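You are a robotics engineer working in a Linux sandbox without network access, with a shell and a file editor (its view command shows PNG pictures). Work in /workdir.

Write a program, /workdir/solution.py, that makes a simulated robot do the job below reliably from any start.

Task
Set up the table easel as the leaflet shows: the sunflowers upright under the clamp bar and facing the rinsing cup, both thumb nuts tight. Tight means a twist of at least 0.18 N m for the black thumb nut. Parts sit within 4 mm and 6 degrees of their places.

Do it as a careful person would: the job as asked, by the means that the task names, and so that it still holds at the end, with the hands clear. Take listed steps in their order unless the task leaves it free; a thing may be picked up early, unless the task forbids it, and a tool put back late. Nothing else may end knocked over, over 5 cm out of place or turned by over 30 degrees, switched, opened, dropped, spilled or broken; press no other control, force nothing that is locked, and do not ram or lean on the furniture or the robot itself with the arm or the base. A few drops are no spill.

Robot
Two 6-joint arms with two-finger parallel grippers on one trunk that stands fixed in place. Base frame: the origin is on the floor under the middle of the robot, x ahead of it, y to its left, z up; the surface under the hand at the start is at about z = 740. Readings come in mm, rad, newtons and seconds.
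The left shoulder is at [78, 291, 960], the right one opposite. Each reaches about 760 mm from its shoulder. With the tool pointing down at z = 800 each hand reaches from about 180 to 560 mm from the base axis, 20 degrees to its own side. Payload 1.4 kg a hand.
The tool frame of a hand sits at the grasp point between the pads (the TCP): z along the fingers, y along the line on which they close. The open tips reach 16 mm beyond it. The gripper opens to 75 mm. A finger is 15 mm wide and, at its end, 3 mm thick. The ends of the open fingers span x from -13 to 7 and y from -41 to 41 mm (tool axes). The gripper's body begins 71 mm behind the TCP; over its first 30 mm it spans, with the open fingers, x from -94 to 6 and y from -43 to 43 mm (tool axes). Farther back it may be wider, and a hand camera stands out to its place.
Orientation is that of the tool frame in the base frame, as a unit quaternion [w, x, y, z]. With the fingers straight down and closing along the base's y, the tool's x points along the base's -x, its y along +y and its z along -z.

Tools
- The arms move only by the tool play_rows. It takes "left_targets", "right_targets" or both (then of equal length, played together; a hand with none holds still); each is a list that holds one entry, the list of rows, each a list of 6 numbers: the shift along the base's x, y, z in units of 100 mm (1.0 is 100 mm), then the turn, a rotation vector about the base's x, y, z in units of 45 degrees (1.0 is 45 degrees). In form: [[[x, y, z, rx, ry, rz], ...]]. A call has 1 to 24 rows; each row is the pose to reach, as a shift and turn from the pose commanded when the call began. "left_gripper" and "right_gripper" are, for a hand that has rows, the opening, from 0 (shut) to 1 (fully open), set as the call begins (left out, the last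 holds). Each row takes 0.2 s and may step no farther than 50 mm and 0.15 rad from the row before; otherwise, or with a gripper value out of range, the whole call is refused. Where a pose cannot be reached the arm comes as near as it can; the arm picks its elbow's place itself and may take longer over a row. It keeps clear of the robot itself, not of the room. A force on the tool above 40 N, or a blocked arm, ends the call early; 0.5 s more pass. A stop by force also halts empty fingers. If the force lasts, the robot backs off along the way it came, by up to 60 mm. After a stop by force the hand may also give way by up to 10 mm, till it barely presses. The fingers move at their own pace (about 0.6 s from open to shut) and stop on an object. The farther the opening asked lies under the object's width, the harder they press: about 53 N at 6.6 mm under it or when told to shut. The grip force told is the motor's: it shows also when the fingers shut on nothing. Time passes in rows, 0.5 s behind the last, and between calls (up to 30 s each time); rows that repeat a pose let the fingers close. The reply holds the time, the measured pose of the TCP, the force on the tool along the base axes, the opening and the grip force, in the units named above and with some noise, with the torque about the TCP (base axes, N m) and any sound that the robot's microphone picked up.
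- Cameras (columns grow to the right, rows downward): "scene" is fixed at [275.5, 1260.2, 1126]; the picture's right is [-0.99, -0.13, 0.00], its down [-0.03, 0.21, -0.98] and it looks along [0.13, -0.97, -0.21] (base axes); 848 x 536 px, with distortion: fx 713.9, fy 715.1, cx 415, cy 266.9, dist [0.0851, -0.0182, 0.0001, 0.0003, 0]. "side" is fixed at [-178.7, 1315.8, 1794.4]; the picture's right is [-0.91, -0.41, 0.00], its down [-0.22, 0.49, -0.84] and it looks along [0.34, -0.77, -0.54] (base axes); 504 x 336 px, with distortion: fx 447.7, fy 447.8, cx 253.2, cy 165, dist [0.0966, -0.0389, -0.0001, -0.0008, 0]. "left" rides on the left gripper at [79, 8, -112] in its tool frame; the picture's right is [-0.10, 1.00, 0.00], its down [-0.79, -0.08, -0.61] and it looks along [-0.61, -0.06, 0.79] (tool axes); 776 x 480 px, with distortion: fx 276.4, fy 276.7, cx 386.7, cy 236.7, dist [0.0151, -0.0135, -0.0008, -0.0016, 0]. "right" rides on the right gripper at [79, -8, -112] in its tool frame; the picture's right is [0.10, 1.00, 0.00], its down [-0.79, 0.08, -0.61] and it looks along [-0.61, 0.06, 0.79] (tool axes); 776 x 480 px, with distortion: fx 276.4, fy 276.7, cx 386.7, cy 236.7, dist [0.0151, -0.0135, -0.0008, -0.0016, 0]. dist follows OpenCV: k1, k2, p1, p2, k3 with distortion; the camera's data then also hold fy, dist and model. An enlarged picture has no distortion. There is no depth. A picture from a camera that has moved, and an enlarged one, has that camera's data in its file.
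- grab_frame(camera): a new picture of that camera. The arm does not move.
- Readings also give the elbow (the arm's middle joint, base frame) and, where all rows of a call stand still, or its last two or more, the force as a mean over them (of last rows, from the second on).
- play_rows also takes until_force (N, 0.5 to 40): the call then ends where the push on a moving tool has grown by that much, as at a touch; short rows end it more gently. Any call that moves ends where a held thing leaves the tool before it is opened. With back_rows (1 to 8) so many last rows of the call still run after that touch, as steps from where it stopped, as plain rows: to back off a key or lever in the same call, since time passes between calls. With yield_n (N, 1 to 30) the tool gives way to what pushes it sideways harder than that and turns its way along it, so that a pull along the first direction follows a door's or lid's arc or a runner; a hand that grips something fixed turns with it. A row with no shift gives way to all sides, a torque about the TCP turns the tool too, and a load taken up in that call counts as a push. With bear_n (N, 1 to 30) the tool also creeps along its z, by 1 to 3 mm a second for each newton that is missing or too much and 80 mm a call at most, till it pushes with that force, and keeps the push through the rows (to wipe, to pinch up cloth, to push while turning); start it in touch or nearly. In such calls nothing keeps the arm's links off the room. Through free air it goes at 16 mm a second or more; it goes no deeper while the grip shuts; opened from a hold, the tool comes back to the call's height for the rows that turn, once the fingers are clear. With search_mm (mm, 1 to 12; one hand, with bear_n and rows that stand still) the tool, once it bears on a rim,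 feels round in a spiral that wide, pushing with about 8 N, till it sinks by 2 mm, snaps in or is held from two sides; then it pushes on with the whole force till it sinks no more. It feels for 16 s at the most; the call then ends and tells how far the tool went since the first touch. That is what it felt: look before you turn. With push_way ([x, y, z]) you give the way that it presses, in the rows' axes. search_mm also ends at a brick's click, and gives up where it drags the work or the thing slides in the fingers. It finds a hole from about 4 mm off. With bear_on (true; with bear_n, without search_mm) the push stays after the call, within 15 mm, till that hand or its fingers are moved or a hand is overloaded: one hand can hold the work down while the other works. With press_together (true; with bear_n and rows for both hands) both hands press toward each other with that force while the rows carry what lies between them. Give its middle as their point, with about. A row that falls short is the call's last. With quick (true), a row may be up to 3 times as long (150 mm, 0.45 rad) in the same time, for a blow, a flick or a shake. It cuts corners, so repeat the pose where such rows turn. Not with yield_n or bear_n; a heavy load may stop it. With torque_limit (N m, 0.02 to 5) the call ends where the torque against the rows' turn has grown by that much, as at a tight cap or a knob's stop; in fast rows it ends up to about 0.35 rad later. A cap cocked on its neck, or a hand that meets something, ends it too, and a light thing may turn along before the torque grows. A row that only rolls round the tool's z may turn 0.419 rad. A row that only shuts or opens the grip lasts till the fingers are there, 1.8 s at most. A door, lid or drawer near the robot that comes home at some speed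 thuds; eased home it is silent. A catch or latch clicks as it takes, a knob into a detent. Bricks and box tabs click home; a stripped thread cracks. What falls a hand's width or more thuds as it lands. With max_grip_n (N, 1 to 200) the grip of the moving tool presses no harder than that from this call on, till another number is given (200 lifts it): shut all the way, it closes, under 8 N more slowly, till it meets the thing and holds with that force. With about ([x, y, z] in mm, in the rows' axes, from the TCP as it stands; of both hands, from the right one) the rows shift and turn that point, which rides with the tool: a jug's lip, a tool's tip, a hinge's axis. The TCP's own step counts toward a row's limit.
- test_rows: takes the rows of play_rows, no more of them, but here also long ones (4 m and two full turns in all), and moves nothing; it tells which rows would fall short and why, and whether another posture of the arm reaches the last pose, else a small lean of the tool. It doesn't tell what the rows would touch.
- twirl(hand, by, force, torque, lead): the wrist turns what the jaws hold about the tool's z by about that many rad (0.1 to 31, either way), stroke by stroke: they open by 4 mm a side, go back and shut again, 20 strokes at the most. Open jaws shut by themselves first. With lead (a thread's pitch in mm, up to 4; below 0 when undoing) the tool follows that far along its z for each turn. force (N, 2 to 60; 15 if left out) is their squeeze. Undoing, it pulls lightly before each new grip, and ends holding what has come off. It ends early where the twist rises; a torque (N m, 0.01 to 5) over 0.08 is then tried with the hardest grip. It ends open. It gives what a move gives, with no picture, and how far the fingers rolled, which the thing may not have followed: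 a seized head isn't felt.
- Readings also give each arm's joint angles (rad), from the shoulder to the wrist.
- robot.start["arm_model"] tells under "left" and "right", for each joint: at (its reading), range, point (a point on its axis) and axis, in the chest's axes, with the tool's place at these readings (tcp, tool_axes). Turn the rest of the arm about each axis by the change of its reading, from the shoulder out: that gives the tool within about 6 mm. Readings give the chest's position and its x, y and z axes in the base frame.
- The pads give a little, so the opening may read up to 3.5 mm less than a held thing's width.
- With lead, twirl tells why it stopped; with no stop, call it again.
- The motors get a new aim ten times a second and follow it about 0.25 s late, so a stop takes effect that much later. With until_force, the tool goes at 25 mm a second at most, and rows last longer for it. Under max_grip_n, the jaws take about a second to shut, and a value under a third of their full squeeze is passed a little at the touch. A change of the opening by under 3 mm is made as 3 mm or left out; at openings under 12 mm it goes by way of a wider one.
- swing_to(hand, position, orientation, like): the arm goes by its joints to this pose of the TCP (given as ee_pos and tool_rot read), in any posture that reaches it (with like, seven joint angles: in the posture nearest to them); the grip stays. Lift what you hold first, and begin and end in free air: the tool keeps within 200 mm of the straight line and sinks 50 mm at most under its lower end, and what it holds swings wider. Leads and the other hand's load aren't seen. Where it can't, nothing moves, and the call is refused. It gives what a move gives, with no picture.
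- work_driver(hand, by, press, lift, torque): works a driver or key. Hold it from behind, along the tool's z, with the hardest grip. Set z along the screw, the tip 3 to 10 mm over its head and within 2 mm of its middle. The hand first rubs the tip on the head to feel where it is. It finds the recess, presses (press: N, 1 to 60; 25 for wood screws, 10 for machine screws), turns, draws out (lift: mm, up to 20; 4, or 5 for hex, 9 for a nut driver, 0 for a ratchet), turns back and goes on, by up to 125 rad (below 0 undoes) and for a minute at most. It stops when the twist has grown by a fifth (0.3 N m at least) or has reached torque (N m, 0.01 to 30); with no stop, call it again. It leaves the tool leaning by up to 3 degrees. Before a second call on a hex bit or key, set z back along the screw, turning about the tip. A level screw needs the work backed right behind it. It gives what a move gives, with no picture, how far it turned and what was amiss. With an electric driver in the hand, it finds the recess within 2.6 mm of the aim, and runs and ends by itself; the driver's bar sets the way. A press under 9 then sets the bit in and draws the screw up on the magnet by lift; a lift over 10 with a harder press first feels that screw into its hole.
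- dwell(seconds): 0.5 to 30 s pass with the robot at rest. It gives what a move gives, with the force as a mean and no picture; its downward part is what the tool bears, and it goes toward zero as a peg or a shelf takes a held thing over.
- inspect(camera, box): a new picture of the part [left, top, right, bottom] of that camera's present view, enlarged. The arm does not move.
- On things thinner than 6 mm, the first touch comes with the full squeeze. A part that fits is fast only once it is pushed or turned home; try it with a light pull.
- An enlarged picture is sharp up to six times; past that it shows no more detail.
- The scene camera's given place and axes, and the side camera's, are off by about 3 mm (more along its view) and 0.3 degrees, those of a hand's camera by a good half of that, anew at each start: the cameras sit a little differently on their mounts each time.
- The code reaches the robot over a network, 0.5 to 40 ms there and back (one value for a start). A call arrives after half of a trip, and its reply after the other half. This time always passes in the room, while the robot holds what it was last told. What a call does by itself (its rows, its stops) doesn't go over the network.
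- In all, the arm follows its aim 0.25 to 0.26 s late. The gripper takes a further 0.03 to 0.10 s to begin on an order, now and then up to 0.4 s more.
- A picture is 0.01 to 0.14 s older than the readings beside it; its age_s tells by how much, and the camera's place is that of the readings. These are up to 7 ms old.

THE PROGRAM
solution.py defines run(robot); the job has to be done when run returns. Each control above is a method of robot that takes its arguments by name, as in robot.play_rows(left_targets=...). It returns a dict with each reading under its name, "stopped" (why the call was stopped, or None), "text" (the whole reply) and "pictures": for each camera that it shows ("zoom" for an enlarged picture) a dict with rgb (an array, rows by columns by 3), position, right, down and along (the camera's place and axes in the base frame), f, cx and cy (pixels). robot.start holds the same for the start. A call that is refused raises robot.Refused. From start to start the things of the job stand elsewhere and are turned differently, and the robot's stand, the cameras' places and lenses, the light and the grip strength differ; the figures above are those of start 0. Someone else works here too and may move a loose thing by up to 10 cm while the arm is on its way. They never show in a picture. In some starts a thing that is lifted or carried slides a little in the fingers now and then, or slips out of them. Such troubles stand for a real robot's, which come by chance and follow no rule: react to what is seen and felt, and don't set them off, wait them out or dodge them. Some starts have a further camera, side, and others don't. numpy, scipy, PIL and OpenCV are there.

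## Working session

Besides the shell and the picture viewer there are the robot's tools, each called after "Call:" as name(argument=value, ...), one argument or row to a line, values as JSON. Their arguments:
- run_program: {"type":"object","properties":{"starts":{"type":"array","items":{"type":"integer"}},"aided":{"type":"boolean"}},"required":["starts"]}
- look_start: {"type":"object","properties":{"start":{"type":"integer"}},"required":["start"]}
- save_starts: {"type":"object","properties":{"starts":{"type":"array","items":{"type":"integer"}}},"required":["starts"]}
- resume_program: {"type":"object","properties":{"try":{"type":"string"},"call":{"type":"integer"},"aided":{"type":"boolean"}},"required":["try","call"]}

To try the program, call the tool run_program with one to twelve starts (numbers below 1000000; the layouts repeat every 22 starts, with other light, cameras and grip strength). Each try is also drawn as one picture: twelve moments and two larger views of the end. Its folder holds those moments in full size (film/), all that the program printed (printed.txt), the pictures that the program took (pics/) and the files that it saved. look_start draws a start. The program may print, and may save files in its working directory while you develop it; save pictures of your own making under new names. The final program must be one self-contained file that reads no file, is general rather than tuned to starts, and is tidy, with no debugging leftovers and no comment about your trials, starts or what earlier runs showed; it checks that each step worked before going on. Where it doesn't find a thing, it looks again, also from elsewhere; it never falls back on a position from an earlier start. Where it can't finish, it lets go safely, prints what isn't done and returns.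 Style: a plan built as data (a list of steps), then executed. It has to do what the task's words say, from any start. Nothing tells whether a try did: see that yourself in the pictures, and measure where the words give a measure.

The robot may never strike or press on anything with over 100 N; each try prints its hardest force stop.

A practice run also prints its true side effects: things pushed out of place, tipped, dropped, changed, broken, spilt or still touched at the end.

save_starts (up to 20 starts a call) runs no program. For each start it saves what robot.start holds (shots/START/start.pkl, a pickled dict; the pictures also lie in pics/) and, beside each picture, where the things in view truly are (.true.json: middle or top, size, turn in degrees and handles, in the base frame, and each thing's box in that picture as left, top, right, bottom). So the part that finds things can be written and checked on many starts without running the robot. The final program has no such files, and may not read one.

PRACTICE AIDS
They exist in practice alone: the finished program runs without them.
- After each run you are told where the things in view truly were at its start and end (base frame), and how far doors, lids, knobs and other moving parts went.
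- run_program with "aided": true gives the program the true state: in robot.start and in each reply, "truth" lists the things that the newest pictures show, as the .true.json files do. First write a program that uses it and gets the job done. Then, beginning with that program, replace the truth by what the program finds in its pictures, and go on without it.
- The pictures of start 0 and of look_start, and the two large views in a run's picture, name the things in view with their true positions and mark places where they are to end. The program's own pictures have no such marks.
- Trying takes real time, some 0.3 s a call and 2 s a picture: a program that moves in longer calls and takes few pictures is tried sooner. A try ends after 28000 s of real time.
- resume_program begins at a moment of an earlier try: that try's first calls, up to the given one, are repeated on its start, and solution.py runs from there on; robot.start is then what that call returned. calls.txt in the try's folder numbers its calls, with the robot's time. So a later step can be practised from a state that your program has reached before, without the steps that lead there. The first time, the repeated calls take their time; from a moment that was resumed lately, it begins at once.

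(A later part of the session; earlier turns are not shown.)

View /workdir/runs/002_start0/pics/001_zoom.png

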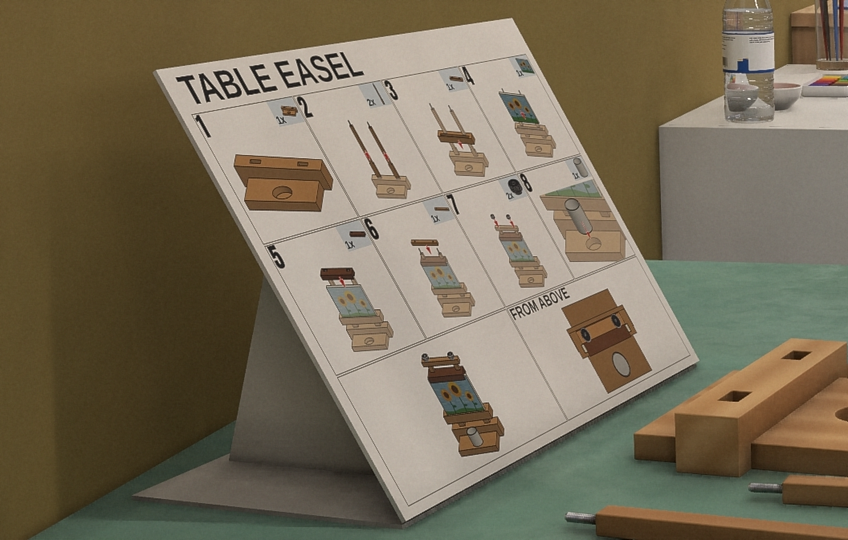

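View /workdir/runs/002_start0/pics/004_zoom.png

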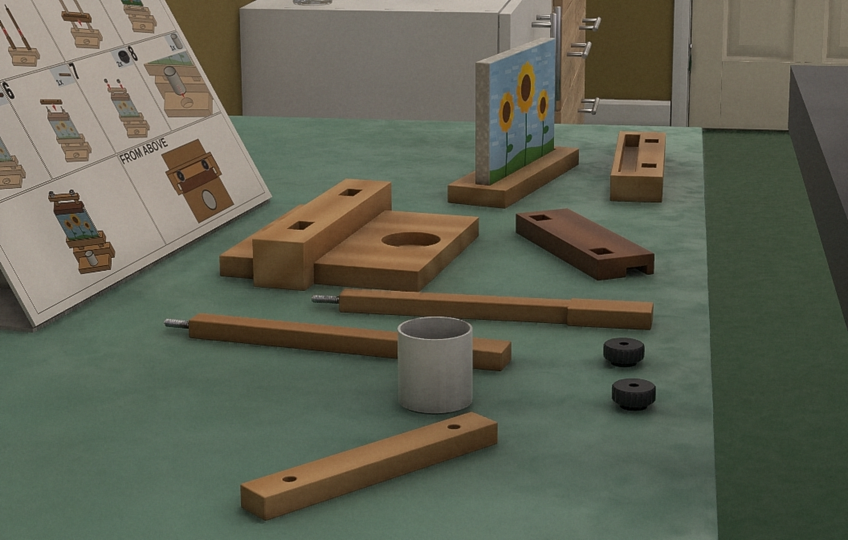

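View /workdir/runs/002_start0/pics/005_zoom.png

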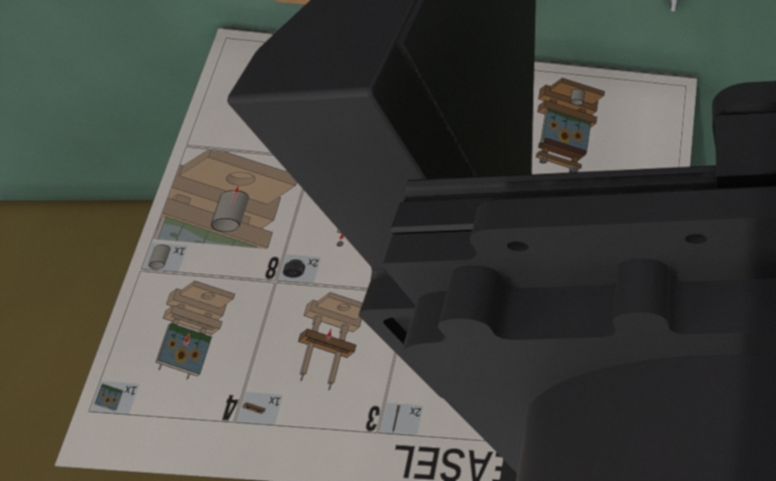

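View /workdir/runs/002_start0/film.png

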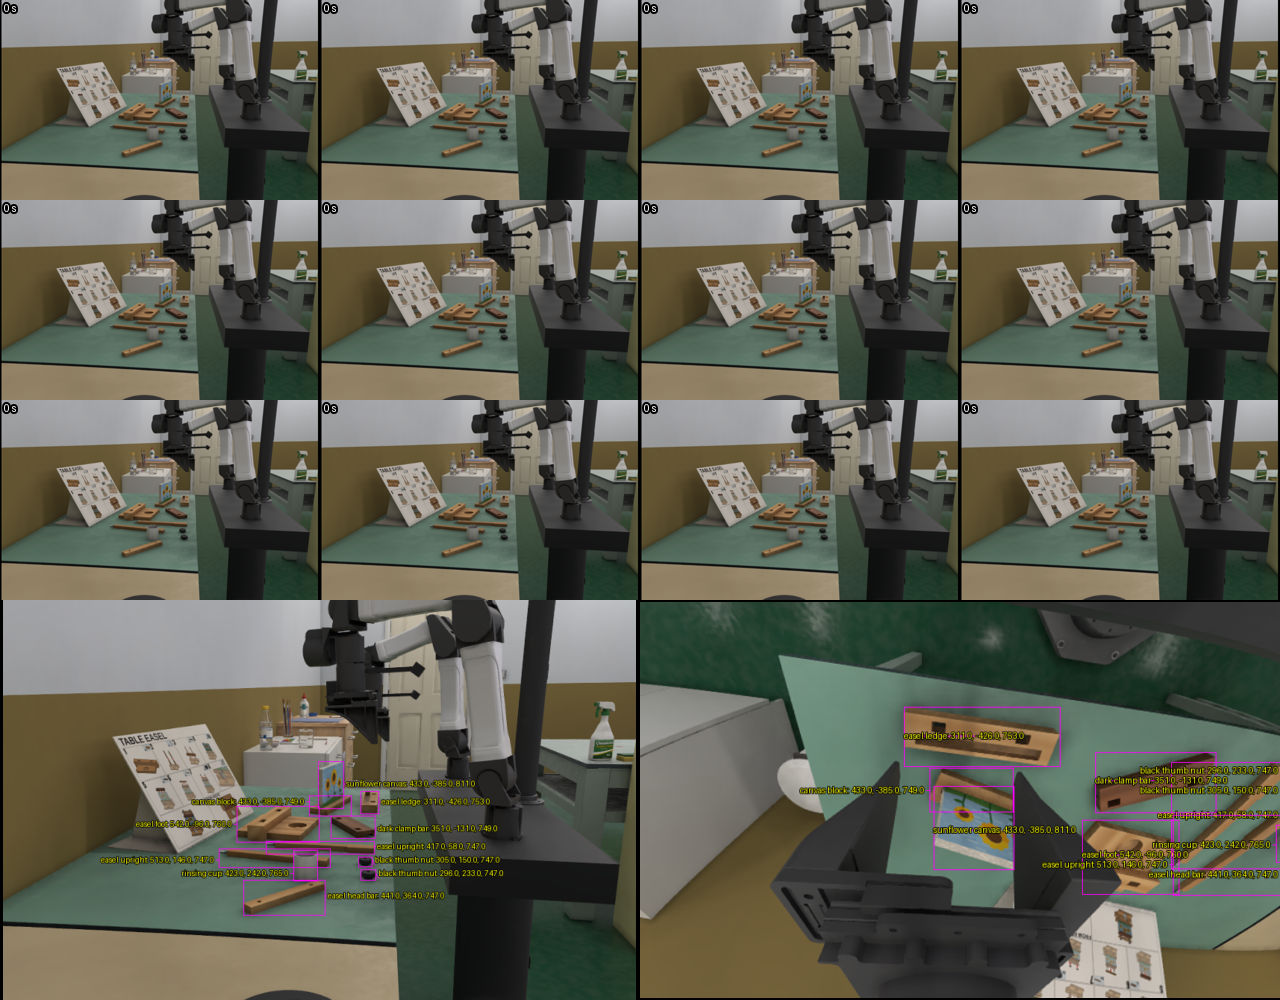

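```bash
cd /workdir; cat > lay.py <<'EOF'
import pickle, json, glob, numpy as np
for s in range(20):
    st = pickle.load(open(f'shots/{s}/start.pkl','rb'))
    th = {}
    for f in glob.glob(f'shots/{s}/pics/*.true.json'):
        for t in json.load(open(f))['things']:
            th[(t['name'],tuple(t['centre']))]=t
    print('---',s, st['left_ee_pos'], st['right_ee_pos'], st['chest position'], {k:np.round(v['position']).tolist() for k,v in st['pictures'].items() if k in('scene','side')})
    for k,t in sorted(th.items()):
        print('   ',t['name'],t['centre'],t['size'],t['yaw'],t['tilt'])
EOF
python3 lay.py
```

```text
--- 0 [294.1, 158.1, 1024.7] [265.3, -457.1, 964.1] [0.0, 0.2, 960.1] {'scene': [276.0, 1260.0, 1126.0], 'side': [-179.0, 1316.0, 1794.0]}
    black thumb nut [296.0, 233.0, 747.0] [28.0, 28.0, 14.0] 144.0 0
    black thumb nut [305.0, 150.0, 747.0] [28.0, 28.0, 14.0] -152.0 0
    canvas block [433.0, -385.0, 749.0] [210.0, 60.0, 18.0] -106.0 0
    dark clamp bar [351.0, -131.0, 749.0] [164.0, 52.0, 18.0] -60.0 0
    easel foot [542.0, -96.0, 760.0] [220.0, 170.0, 40.0] -98.0 0
    easel head bar [441.0, 364.0, 747.0] [170.0, 24.0, 14.0] 48.0 0
    easel ledge [311.0, -426.0, 753.0] [216.0, 50.0, 26.0] 90.0 0
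    easel upright [417.0, 58.0, 747.0] [26.0, 14.0, 259.0] -92.0 90
    easel upright [513.0, 146.0, 747.0] [26.0, 14.0, 259.0] -99.0 90
    rinsing cup [423.0, 242.0, 765.0] [48.0, 48.0, 50.0] -160.0 0
    sunflower canvas [433.0, -385.0, 811.0] [180.0, 15.0, 130.0] -106.0 0
--- 1 [343.3, 194.9, 966.1] [281.6, -438.9, 1005.6] [-0.0, 0.1, 960.1] {'scene': [757.0, 1469.0, 1754.0], 'side': [11.0, 13.0, 2168.0]}
    black thumb nut [317.0, 276.0, 747.0] [28.0, 28.0, 14.0] 73.0 0
    black thumb nut [639.0, -1.0, 747.0] [28.0, 28.0, 14.0] -106.0 0
    canvas block [538.0, -328.0, 749.0] [210.0, 60.0, 18.0] -93.0 0
    dark clamp bar [421.0, -351.0, 749.0] [164.0, 52.0, 18.0] -119.0 0
    easel foot [450.0, -96.0, 760.0] [220.0, 170.0, 40.0] 176.0 0
    easel head bar [527.0, 380.0, 747.0] [170.0, 24.0, 14.0] -60.0 0
    easel ledge [688.0, -363.0, 753.0] [216.0, 50.0, 26.0] -62.0 0
    easel upright [411.0, 91.0, 747.0] [26.0, 14.0, 259.0] -73.0 90
    easel upright [411.0, 197.0, 747.0] [26.0, 14.0, 259.0] -87.0 90
    rinsing cup [598.0, 200.0, 765.0] [48.0, 48.0, 50.0] 103.0 0
    sunflower canvas [538.0, -328.0, 811.0] [180.0, 15.0, 130.0] -93.0 0
--- 2 [300.3, 257.0, 1002.8] [273.1, -25.6, 966.9] [0.1, -0.0, 959.9] {'scene': [161.0, 1315.0, 1112.0], 'side': [743.0, 545.0, 1710.0]}
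    black thumb nut [321.0, 201.0, 747.0] [28.0, 28.0, 14.0] 146.0 0
    black thumb nut [708.0, 233.0, 747.0] [28.0, 28.0, 14.0] 80.0 0
    dark clamp bar [467.0, -321.0, 749.0] [164.0, 52.0, 18.0] 86.0 0
    easel foot [522.0, 47.0, 760.0] [220.0, 170.0, 40.0] 175.0 0
    easel head bar [497.0, 490.0, 747.0] [170.0, 24.0, 14.0] 162.0 0
    easel ledge [354.0, -253.0, 753.0] [216.0, 50.0, 26.0] -95.0 0
    easel upright [490.0, 182.0, 747.0] [26.0, 14.0, 259.0] -94.0 90
    easel upright [490.0, 280.0, 747.0] [26.0, 14.0, 259.0] -92.0 90
    rinsing cup [364.0, 381.0, 765.0] [48.0, 48.0, 50.0] 77.0 0
    sunflower canvas [609.0, -300.0, 811.0] [180.0, 15.0, 130.0] -123.0 0
--- 3 [288.7, 422.3, 963.2] [316.0, -235.8, 1008.4] [-0.0, -0.1, 959.9] {'scene': [504.0, 780.0, 1436.0], 'side': [-88.0, -1527.0, 1810.0]}
    black rim ring [420.0, 700.0, 748.0] [159.0, 159.0, 16.0] -90.0 0
    black thumb nut [345.0, 158.0, 747.0] [28.0, 28.0, 14.0] -137.0 0
    black thumb nut [375.0, -91.0, 747.0] [28.0, 28.0, 14.0] -25.0 0
    dark clamp bar [416.0, -352.0, 749.0] [164.0, 52.0, 18.0] -168.0 0
    easel foot [549.0, -142.0, 760.0] [220.0, 170.0, 40.0] -48.0 0
    easel head bar [561.0, 183.0, 747.0] [170.0, 24.0, 14.0] -178.0 0
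    easel ledge [480.0, -529.0, 753.0] [216.0, 50.0, 26.0] -94.0 0
    easel upright [499.0, 85.0, 747.0] [26.0, 14.0, 259.0] -90.0 90
    easel upright [543.0, 31.0, 747.0] [26.0, 14.0, 259.0] -90.0 90
    rinsing cup [527.0, 308.0, 765.0] [48.0, 48.0, 50.0] 27.0 0
    sunflower canvas [611.0, -476.0, 811.0] [180.0, 15.0, 130.0] -116.0 0
--- 4 [290.1, 417.4, 962.9] [342.0, -198.0, 965.6] [-0.1, 0.0, 959.8] {'scene': [442.0, 651.0, 1573.0], 'side': [219.0, -731.0, 1573.0]}
    black rim ring [420.0, 700.0, 748.0] [159.0, 159.0, 16.0] -90.0 0
    black thumb nut [396.0, -126.0, 747.0] [28.0, 28.0, 14.0] -47.0 0
    black thumb nut [634.0, 346.0, 747.0] [28.0, 28.0, 14.0] 92.0 0
    dark clamp bar [513.0, -417.0, 749.0] [164.0, 52.0, 18.0] 60.0 0
    easel foot [559.0, -167.0, 760.0] [220.0, 170.0, 40.0] -106.0 0
    easel head bar [445.0, 159.0, 747.0] [170.0, 24.0, 14.0] -170.0 0
    easel ledge [379.0, -381.0, 753.0] [216.0, 50.0, 26.0] -78.0 0
    easel upright [489.0, 2.0, 747.0] [26.0, 14.0, 259.0] -92.0 90
    easel upright [539.0, 78.0, 747.0] [26.0, 14.0, 259.0] -102.0 90
    rinsing cup [444.0, 244.0, 765.0] [48.0, 48.0, 50.0] 6.0 0
    sunflower canvas [651.0, -453.0, 811.0] [180.0, 15.0, 130.0] -98.0 0
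--- 5 [301.9, 147.3, 965.5] [269.0, -56.6, 965.0] [0.1, 0.3, 959.9] {'scene': [213.0, 854.0, 1181.0], 'side': [771.0, -488.0, 1665.0]}
    black thumb nut [283.0, 308.0, 747.0] [28.0, 28.0, 14.0] 92.0 0
    black thumb nut [317.0, 393.0, 747.0] [28.0, 28.0, 14.0] 122.0 0
    dark clamp bar [433.0, -291.0, 749.0] [164.0, 52.0, 18.0] 118.0 0
    easel foot [441.0, -90.0, 760.0] [220.0, 170.0, 40.0] 174.0 0
    easel head bar [416.0, 250.0, 747.0] [170.0, 24.0, 14.0] 19.0 0
    easel ledge [312.0, -341.0, 753.0] [216.0, 50.0, 26.0] 86.0 0
    easel upright [433.0, 66.0, 747.0] [26.0, 14.0, 259.0] -102.0 90
    easel upright [511.0, 156.0, 747.0] [26.0, 14.0, 259.0] -83.0 90
    rinsing cup [566.0, 329.0, 765.0] [48.0, 48.0, 50.0] 174.0 0
    sunflower canvas [583.0, -333.0, 811.0] [180.0, 15.0, 130.0] -113.0 0
--- 6 [271.0, 449.5, 1010.4] [336.8, -207.1, 965.9] [0.1, 0.1, 960.0] {'scene': [578.0, 720.0, 1534.0], 'side': [-70.0, -774.0, 1434.0]}
    black rim ring [370.0, 700.0, 748.0] [159.0, 159.0, 16.0] -90.0 0
    black thumb nut [293.0, 180.0, 747.0] [28.0, 28.0, 14.0] 170.0 0
    black thumb nut [503.0, 344.0, 747.0] [28.0, 28.0, 14.0] 130.0 0
    canvas block [537.0, -454.0, 749.0] [210.0, 60.0, 18.0] -78.0 0
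    dark clamp bar [402.0, -418.0, 749.0] [164.0, 52.0, 18.0] -104.0 0
    easel foot [407.0, -172.0, 760.0] [220.0, 170.0, 40.0] -22.0 0
    easel head bar [421.0, 210.0, 747.0] [170.0, 24.0, 14.0] -66.0 0
    easel ledge [308.0, -459.0, 753.0] [216.0, 50.0, 26.0] 86.0 0
    easel upright [448.0, 62.0, 747.0] [26.0, 14.0, 259.0] -91.0 90
    easel upright [473.0, 11.0, 747.0] [26.0, 14.0, 259.0] -92.0 90
    leaflet [746.0, -133.0, 873.0] [420.0, 193.0, 265.0] -82.0 0
    rinsing cup [550.0, 174.0, 765.0] [48.0, 48.0, 50.0] -88.0 0
    sunflower canvas [537.0, -454.0, 811.0] [180.0, 15.0, 130.0] -78.0 0
--- 7 [237.9, 491.3, 1015.8] [281.3, -435.8, 964.3] [-0.0, 0.1, 959.9] {'scene': [770.0, 882.0, 1171.0], 'side': [-560.0, -946.0, 2071.0]}
    black rim ring [370.0, 800.0, 748.0] [159.0, 159.0, 16.0] -90.0 0
    black thumb nut [389.0, 331.0, 747.0] [28.0, 28.0, 14.0] 50.0 0
    black thumb nut [415.0, 409.0, 747.0] [28.0, 28.0, 14.0] 63.0 0
    canvas block [607.0, -353.0, 749.0] [210.0, 60.0, 18.0] -57.0 0
    dark clamp bar [447.0, -470.0, 749.0] [164.0, 52.0, 18.0] -77.0 0
    easel foot [534.0, -44.0, 760.0] [220.0, 170.0, 40.0] -110.0 0
    easel head bar [368.0, 252.0, 747.0] [170.0, 24.0, 14.0] 174.0 0
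    easel ledge [325.0, -395.0, 753.0] [216.0, 50.0, 26.0] 80.0 0
    easel upright [449.0, 192.0, 747.0] [26.0, 14.0, 259.0] -89.0 90
    easel upright [508.0, 127.0, 747.0] [26.0, 14.0, 259.0] -86.0 90
    rinsing cup [598.0, 353.0, 765.0] [48.0, 48.0, 50.0] -53.0 0
    sunflower canvas [607.0, -353.0, 811.0] [180.0, 15.0, 130.0] -57.0 0
--- 8 [307.9, 250.0, 965.1] [321.7, -97.1, 965.8] [-0.1, 0.2, 960.1] {'scene': [-13.0, -842.0, 1311.0], 'side': [-358.0, 1047.0, 2102.0]}
    black thumb nut [334.0, 322.0, 747.0] [28.0, 28.0, 14.0] 107.0 0
    black thumb nut [432.0, 359.0, 747.0] [28.0, 28.0, 14.0] -6.0 0
    canvas block [575.0, -308.0, 749.0] [210.0, 60.0, 18.0] -92.0 0
    dark clamp bar [377.0, -444.0, 749.0] [164.0, 52.0, 18.0] -59.0 0
    easel foot [536.0, -32.0, 760.0] [220.0, 170.0, 40.0] 77.0 0
    easel head bar [505.0, 453.0, 747.0] [170.0, 24.0, 14.0] 29.0 0
    easel ledge [339.0, -190.0, 753.0] [216.0, 50.0, 26.0] -77.0 0
    easel upright [445.0, 187.0, 747.0] [26.0, 14.0, 259.0] -82.0 90
    easel upright [449.0, 125.0, 747.0] [26.0, 14.0, 259.0] -90.0 90
    rinsing cup [636.0, 223.0, 765.0] [48.0, 48.0, 50.0] 164.0 0
    sunflower canvas [575.0, -308.0, 811.0] [180.0, 15.0, 130.0] -92.0 0
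--- 9 [264.6, 458.6, 1022.4] [349.6, -182.0, 965.6] [-0.2, -0.1, 959.9] {'scene': [288.0, -967.0, 1147.0], 'side': [-116.0, 506.0, 1997.0]}
    black rim ring [420.0, 700.0, 748.0] [159.0, 159.0, 16.0] -90.0 0
    black thumb nut [339.0, -174.0, 747.0] [28.0, 28.0, 14.0] 122.0 0
    black thumb nut [517.0, 256.0, 747.0] [28.0, 28.0, 14.0] -117.0 0
    canvas block [632.0, -372.0, 749.0] [210.0, 60.0, 18.0] -102.0 0
    dark clamp bar [502.0, -378.0, 749.0] [164.0, 52.0, 18.0] -84.0 0
    easel foot [556.0, -105.0, 760.0] [220.0, 170.0, 40.0] -6.0 0
    easel head bar [481.0, 146.0, 747.0] [170.0, 24.0, 14.0] -7.0 0
    easel ledge [366.0, -391.0, 753.0] [216.0, 50.0, 26.0] 79.0 0
    easel upright [537.0, 90.0, 747.0] [26.0, 14.0, 259.0] -91.0 90
    easel upright [553.0, 29.0, 747.0] [26.0, 14.0, 259.0] -90.0 90
    rinsing cup [745.0, 146.0, 765.0] [48.0, 48.0, 50.0] 38.0 0
    sunflower canvas [632.0, -372.0, 811.0] [180.0, 15.0, 130.0] -102.0 0
--- 10 [275.1, 187.2, 1024.0] [297.5, -397.3, 963.7] [0.1, -0.0, 959.9] {'scene': [-67.0, 827.0, 1143.0], 'side': [-541.0, 1587.0, 2154.0]}
    black thumb nut [405.0, 419.0, 747.0] [28.0, 28.0, 14.0] 4.0 0
    black thumb nut [538.0, 354.0, 747.0] [28.0, 28.0, 14.0] -45.0 0
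    canvas block [546.0, -279.0, 749.0] [210.0, 60.0, 18.0] -102.0 0
    dark clamp bar [436.0, -303.0, 749.0] [164.0, 52.0, 18.0] 96.0 0
    easel foot [486.0, 19.0, 760.0] [220.0, 170.0, 40.0] -170.0 0
    easel head bar [305.0, 348.0, 747.0] [170.0, 24.0, 14.0] -161.0 0
    easel ledge [304.0, -120.0, 753.0] [216.0, 50.0, 26.0] 90.0 0
    easel upright [392.0, 249.0, 747.0] [26.0, 14.0, 259.0] -87.0 90
    easel upright [422.0, 165.0, 747.0] [26.0, 14.0, 259.0] -92.0 90
    rinsing cup [307.0, 454.0, 765.0] [48.0, 48.0, 50.0] 100.0 0
    sunflower canvas [546.0, -279.0, 811.0] [180.0, 15.0, 130.0] -102.0 0
--- 11 [346.6, 188.6, 965.6] [305.6, -133.6, 965.8] [0.0, -0.0, 959.9] {'scene': [-47.0, -782.0, 1082.0], 'side': [221.0, 484.0, 1695.0]}
    black thumb nut [410.0, 229.0, 747.0] [28.0, 28.0, 14.0] 81.0 0
    black thumb nut [467.0, 222.0, 747.0] [28.0, 28.0, 14.0] 117.0 0
    dark clamp bar [528.0, -394.0, 749.0] [164.0, 52.0, 18.0] -82.0 0
    easel foot [610.0, -94.0, 760.0] [220.0, 170.0, 40.0] 105.0 0
    easel head bar [551.0, 406.0, 747.0] [170.0, 24.0, 14.0] -148.0 0
    easel ledge [427.0, -317.0, 753.0] [216.0, 50.0, 26.0] -95.0 0
    easel upright [549.0, 135.0, 747.0] [26.0, 14.0, 259.0] -90.0 90
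    easel upright [567.0, 90.0, 747.0] [26.0, 14.0, 259.0] -89.0 90
    rinsing cup [540.0, 293.0, 765.0] [48.0, 48.0, 50.0] 170.0 0
    sunflower canvas [684.0, -417.0, 811.0] [180.0, 15.0, 130.0] -120.0 0
--- 12 [262.3, 461.5, 963.0] [300.7, -144.0, 994.4] [-0.1, -0.1, 960.2] {'scene': [378.0, -1278.0, 1436.0], 'side': [479.0, 641.0, 1655.0]}
    black rim ring [420.0, 750.0, 748.0] [159.0, 159.0, 16.0] -90.0 0
    black thumb nut [373.0, 213.0, 747.0] [28.0, 28.0, 14.0] -158.0 0
    black thumb nut [467.0, 276.0, 747.0] [28.0, 28.0, 14.0] -144.0 0
    dark clamp bar [530.0, -393.0, 749.0] [164.0, 52.0, 18.0] -89.0 0
    easel foot [510.0, -119.0, 760.0] [220.0, 170.0, 40.0] -120.0 0
    easel head bar [519.0, 209.0, 747.0] [170.0, 24.0, 14.0] 4.0 0
    easel ledge [397.0, -421.0, 753.0] [216.0, 50.0, 26.0] -80.0 0
    easel upright [483.0, 143.0, 747.0] [26.0, 14.0, 259.0] -89.0 90
    easel upright [494.0, 68.0, 747.0] [26.0, 14.0, 259.0] -89.0 90
    rinsing cup [675.0, 223.0, 765.0] [48.0, 48.0, 50.0] -152.0 0
    sunflower canvas [637.0, -415.0, 811.0] [180.0, 15.0, 130.0] -78.0 0
--- 13 [274.7, 442.4, 961.1] [339.0, -203.0, 964.8] [0.1, 0.1, 960.0] {'scene': [619.0, 739.0, 1490.0], 'side': [191.0, -897.0, 1454.0]}
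    black rim ring [320.0, 700.0, 748.0] [159.0, 159.0, 16.0] -90.0 0
    black thumb nut [257.0, 285.0, 747.0] [28.0, 28.0, 14.0] -3.0 0
    black thumb nut [362.0, 246.0, 747.0] [28.0, 28.0, 14.0] -34.0 0
    canvas block [505.0, -478.0, 749.0] [210.0, 60.0, 18.0] -93.0 0
    dark clamp bar [397.0, -436.0, 749.0] [164.0, 52.0, 18.0] -76.0 0
    easel foot [440.0, -172.0, 760.0] [220.0, 170.0, 40.0] -106.0 0
    easel head bar [491.0, 199.0, 747.0] [170.0, 24.0, 14.0] -170.0 0
    easel ledge [295.0, -470.0, 753.0] [216.0, 50.0, 26.0] 83.0 0
    easel upright [416.0, 15.0, 747.0] [26.0, 14.0, 259.0] -84.0 90
    easel upright [448.0, 120.0, 747.0] [26.0, 14.0, 259.0] -96.0 90
    leaflet [705.0, -290.0, 873.0] [420.0, 193.0, 265.0] -90.0 0
    rinsing cup [609.0, 11.0, 765.0] [48.0, 48.0, 50.0] 79.0 0
    sunflower canvas [505.0, -478.0, 811.0] [180.0, 15.0, 130.0] -93.0 0
--- 14 [309.1, 133.2, 965.3] [315.6, -114.9, 965.2] [-0.1, -0.1, 959.9] {'scene': [168.0, -948.0, 1202.0], 'side': [711.0, -692.0, 1579.0]}
    black thumb nut [547.0, 233.0, 747.0] [28.0, 28.0, 14.0] 130.0 0
    black thumb nut [566.0, -45.0, 747.0] [28.0, 28.0, 14.0] -58.0 0
    dark clamp bar [427.0, -415.0, 749.0] [164.0, 52.0, 18.0] -110.0 0
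    easel foot [405.0, -114.0, 760.0] [220.0, 170.0, 40.0] 86.0 0
    easel head bar [454.0, 356.0, 747.0] [170.0, 24.0, 14.0] 44.0 0
    easel ledge [278.0, -404.0, 753.0] [216.0, 50.0, 26.0] 81.0 0
    easel upright [412.0, 41.0, 747.0] [26.0, 14.0, 259.0] -90.0 90
    easel upright [436.0, 147.0, 747.0] [26.0, 14.0, 259.0] -90.0 90
    leaflet [719.0, -56.0, 873.0] [420.0, 193.0, 265.0] -89.0 0
    rinsing cup [314.0, 348.0, 765.0] [48.0, 48.0, 50.0] -30.0 0
    sunflower canvas [608.0, -396.0, 811.0] [180.0, 15.0, 130.0] -110.0 0
--- 15 [273.8, -22.4, 968.8] [303.2, -317.9, 965.0] [-0.0, -0.0, 960.0] {'scene': [682.0, 461.0, 1458.0], 'side': [72.0, -940.0, 1458.0]}
    black thumb nut [240.0, 158.0, 747.0] [28.0, 28.0, 14.0] -131.0 0
    black thumb nut [529.0, -63.0, 747.0] [28.0, 28.0, 14.0] 13.0 0
    canvas block [488.0, -584.0, 749.0] [210.0, 60.0, 18.0] -54.0 0
    dark clamp bar [254.0, -309.0, 749.0] [164.0, 52.0, 18.0] 77.0 0
    easel foot [463.0, -251.0, 760.0] [220.0, 170.0, 40.0] 175.0 0
    easel head bar [496.0, 98.0, 747.0] [170.0, 24.0, 14.0] 74.0 0
    easel ledge [336.0, -541.0, 753.0] [216.0, 50.0, 26.0] 80.0 0
    easel upright [365.0, -60.0, 747.0] [26.0, 14.0, 259.0] -90.0 90
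    easel upright [420.0, -111.0, 747.0] [26.0, 14.0, 259.0] -89.0 90
    rinsing cup [236.0, -152.0, 765.0] [48.0, 48.0, 50.0] -89.0 0
    sunflower canvas [488.0, -584.0, 811.0] [180.0, 15.0, 130.0] -54.0 0
--- 16 [310.4, 122.0, 966.2] [260.1, -80.2, 1000.0] [0.1, 0.1, 959.9] {'scene': [84.0, 1194.0, 1176.0], 'side': [66.0, -724.0, 1618.0]}
    black thumb nut [572.0, 196.0, 747.0] [28.0, 28.0, 14.0] 70.0 0
    black thumb nut [657.0, 289.0, 747.0] [28.0, 28.0, 14.0] 120.0 0
    canvas block [485.0, -357.0, 749.0] [210.0, 60.0, 18.0] -101.0 0
    dark clamp bar [322.0, -450.0, 749.0] [164.0, 52.0, 18.0] -68.0 0
    easel foot [472.0, -86.0, 760.0] [220.0, 170.0, 40.0] -99.0 0
    easel head bar [294.0, 279.0, 747.0] [170.0, 24.0, 14.0] 115.0 0
    easel ledge [277.0, -188.0, 753.0] [216.0, 50.0, 26.0] -88.0 0
    easel upright [341.0, 77.0, 747.0] [26.0, 14.0, 259.0] -88.0 90
    easel upright [454.0, 139.0, 747.0] [26.0, 14.0, 259.0] -86.0 90
    rinsing cup [416.0, 326.0, 765.0] [48.0, 48.0, 50.0] -120.0 0
    sunflower canvas [485.0, -357.0, 811.0] [180.0, 15.0, 130.0] -101.0 0
--- 17 [350.4, 179.9, 964.5] [307.2, -127.5, 965.0] [0.1, 0.1, 960.3] {'scene': [106.0, 838.0, 1076.0], 'side': [776.0, -690.0, 1619.0]}
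    black thumb nut [330.0, -79.0, 747.0] [28.0, 28.0, 14.0] -78.0 0
    black thumb nut [488.0, 265.0, 747.0] [28.0, 28.0, 14.0] -29.0 0
    dark clamp bar [295.0, -214.0, 749.0] [164.0, 52.0, 18.0] -101.0 0
    easel foot [492.0, -147.0, 760.0] [220.0, 170.0, 40.0] -111.0 0
    easel head bar [367.0, 351.0, 747.0] [170.0, 24.0, 14.0] 176.0 0
    easel ledge [370.0, -417.0, 753.0] [216.0, 50.0, 26.0] 52.0 0
    easel upright [438.0, 32.0, 747.0] [26.0, 14.0, 259.0] -89.0 90
    easel upright [472.0, 128.0, 747.0] [26.0, 14.0, 259.0] -68.0 90
    leaflet [737.0, -150.0, 873.0] [420.0, 193.0, 265.0] -92.0 0
    rinsing cup [642.0, 310.0, 765.0] [48.0, 48.0, 50.0] -104.0 0
    sunflower canvas [531.0, -471.0, 811.0] [180.0, 15.0, 130.0] -87.0 0
--- 18 [322.4, 228.4, 964.8] [265.9, -68.3, 965.2] [-0.1, -0.1, 959.8] {'scene': [-59.0, 1534.0, 1169.0], 'side': [187.0, 621.0, 1530.0]}
    black thumb nut [295.0, 350.0, 747.0] [28.0, 28.0, 14.0] 28.0 0
    black thumb nut [386.0, 298.0, 747.0] [28.0, 28.0, 14.0] -177.0 0
    dark clamp bar [390.0, -473.0, 749.0] [164.0, 52.0, 18.0] 138.0 0
    easel foot [551.0, -60.0, 760.0] [220.0, 170.0, 40.0] -71.0 0
    easel head bar [616.0, 291.0, 747.0] [170.0, 24.0, 14.0] 31.0 0
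    easel ledge [327.0, -175.0, 753.0] [216.0, 50.0, 26.0] -73.0 0
    easel upright [404.0, 120.0, 747.0] [26.0, 14.0, 259.0] -88.0 90
    easel upright [479.0, 189.0, 747.0] [26.0, 14.0, 259.0] -95.0 90
    rinsing cup [465.0, 266.0, 765.0] [48.0, 48.0, 50.0] -174.0 0
    sunflower canvas [575.0, -368.0, 811.0] [180.0, 15.0, 130.0] -107.0 0
--- 19 [271.4, 48.2, 965.9] [295.1, -262.7, 965.1] [-0.0, 0.1, 960.1] {'scene': [-14.0, 775.0, 2261.0], 'side': [206.0, 336.0, 1693.0]}
    black thumb nut [347.0, 244.0, 747.0] [28.0, 28.0, 14.0] 118.0 0
    black thumb nut [373.0, 125.0, 747.0] [28.0, 28.0, 14.0] 0.0 0
    canvas block [649.0, -394.0, 749.0] [210.0, 60.0, 18.0] -83.0 0
    dark clamp bar [476.0, -449.0, 749.0] [164.0, 52.0, 18.0] 87.0 0
    easel foot [429.0, -243.0, 760.0] [220.0, 170.0, 40.0] 11.0 0
    easel head bar [610.0, -144.0, 747.0] [170.0, 24.0, 14.0] -88.0 0
    easel ledge [364.0, -522.0, 753.0] [216.0, 50.0, 26.0] -85.0 0
    easel upright [447.0, -22.0, 747.0] [26.0, 14.0, 259.0] -95.0 90
    easel upright [485.0, 61.0, 747.0] [26.0, 14.0, 259.0] -87.0 90
    rinsing cup [646.0, 230.0, 765.0] [48.0, 48.0, 50.0] -27.0 0
    sunflower canvas [649.0, -394.0, 811.0] [180.0, 15.0, 130.0] -83.0 0
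```

```bash
cd /workdir; ls shots/1/pics; cat > mont.py <<'EOF'
import pickle, numpy as np, cv2, sys
def mont(ims, cols, w=None):
    w = w or max(i.shape[1] for i in ims)
    ims=[cv2.resize(i,(w,int(i.shape[0]*w/i.shape[1])),interpolation=cv2.INTER_AREA) for i in ims]
    h=max(i.shape[0] for i in ims)
    rows=(len(ims)+cols-1)//cols
    out=np.zeros((rows*h,cols*w,3),np.uint8)
    for k,i in enumerate(ims):
        out[k//cols*h:k//cols*h+i.shape[0],k%cols*w:k%cols*w+w]=i
    return out
if __name__=='__main__':
    for cam in ['scene','left','right']:
        ims=[]
        for s in range(20):
            st = pickle.load(open(f'shots/{s}/start.pkl','rb'))
            im=st['pictures'][cam]['rgb'][:,:,::-1].copy()
            cv2.putText(im,str(s),(10,40),0,1.2,(0,255,255),2)
            ims.append(im)
            if cam=='scene': print(s,[(k,v['rgb'].shape,v['f']) for k,v in st['pictures'].items()])
        cv2.imwrite(f'm_{cam}.png',mont(ims,4,480))
EOF
python3 mont.py
```

```text
000_left.json
000_left.png
000_left.true.json
000_right.json
000_right.png
000_right.true.json
000_scene.json
000_scene.png
000_scene.true.json
000_side.json
000_side.png
000_side.true.json
0 [('scene', (536, 848, 3), 713.9), ('right', (480, 776, 3), 276.4), ('left', (480, 776, 3), 276.4), ('side', (336, 504, 3), 447.7)]
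1 [('scene', (536, 848, 3), 713.9), ('right', (480, 776, 3), 276.4), ('left', (480, 776, 3), 276.4), ('side', (336, 504, 3), 447.7)]
2 [('scene', (536, 848, 3), 713.9), ('right', (480, 776, 3), 276.4), ('left', (480, 776, 3), 276.4), ('side', (336, 504, 3), 297.6)]
3 [('scene', (536, 848, 3), 553.6), ('right', (480, 776, 3), 276.4), ('left', (480, 776, 3), 276.4), ('side', (336, 504, 3), 447.7)]
4 [('scene', (536, 848, 3), 467.5), ('right', (480, 776, 3), 276.4), ('left', (480, 776, 3), 276.4), ('side', (336, 504, 3), 346.3)]
5 [('scene', (536, 848, 3), 649.7), ('right', (480, 776, 3), 276.4), ('left', (480, 776, 3), 276.4), ('side', (336, 504, 3), 318.5)]
6 [('scene', (536, 848, 3), 501.9), ('right', (480, 776, 3), 276.4), ('left', (480, 776, 3), 276.4), ('side', (336, 504, 3), 348.7)]
7 [('scene', (536, 848, 3), 691.7), ('right', (480, 776, 3), 276.4), ('left', (480, 776, 3), 276.4), ('side', (336, 504, 3), 447.7)]
8 [('scene', (536, 848, 3), 542.0), ('right', (480, 776, 3), 276.4), ('left', (480, 776, 3), 276.4), ('side', (336, 504, 3), 447.7)]
9 [('scene', (536, 848, 3), 611.5), ('right', (480, 776, 3), 276.4), ('left', (480, 776, 3), 276.4), ('side', (336, 504, 3), 447.7)]
10 [('scene', (536, 848, 3), 658.4), ('right', (480, 776, 3), 276.4), ('left', (480, 776, 3), 276.4), ('side', (336, 504, 3), 447.7)]
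11 [('scene', (536, 848, 3), 713.9), ('right', (480, 776, 3), 276.4), ('left', (480, 776, 3), 276.4), ('side', (336, 504, 3), 282.1)]
12 [('scene', (536, 848, 3), 713.9), ('right', (480, 776, 3), 276.4), ('left', (480, 776, 3), 276.4), ('side', (336, 504, 3), 350.3)]
13 [('scene', (536, 848, 3), 607.5), ('right', (480, 776, 3), 276.4), ('left', (480, 776, 3), 276.4), ('side', (336, 504, 3), 342.5)]
14 [('scene', (536, 848, 3), 583.4), ('right', (480, 776, 3), 276.4), ('left', (480, 776, 3), 276.4), ('side', (336, 504, 3), 322.0)]
15 [('scene', (536, 848, 3), 479.0), ('right', (480, 776, 3), 276.4), ('left', (480, 776, 3), 276.4), ('side', (336, 504, 3), 374.5)]
16 [('scene', (536, 848, 3), 713.9), ('right', (480, 776, 3), 276.4), ('left', (480, 776, 3), 276.4), ('side', (336, 504, 3), 316.2)]
17 [('scene', (536, 848, 3), 713.9), ('right', (480, 776, 3), 276.4), ('left', (480, 776, 3), 276.4), ('side', (336, 504, 3), 311.3)]
18 [('scene', (536, 848, 3), 713.9), ('right', (480, 776, 3), 276.4), ('left', (480, 776, 3), 276.4), ('side', (336, 504, 3), 290.1)]
19 [('scene', (536, 848, 3), 713.9), ('right', (480, 776, 3), 276.4), ('left', (480, 776, 3), 276.4), ('side', (336, 504, 3), 298.8)]
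```

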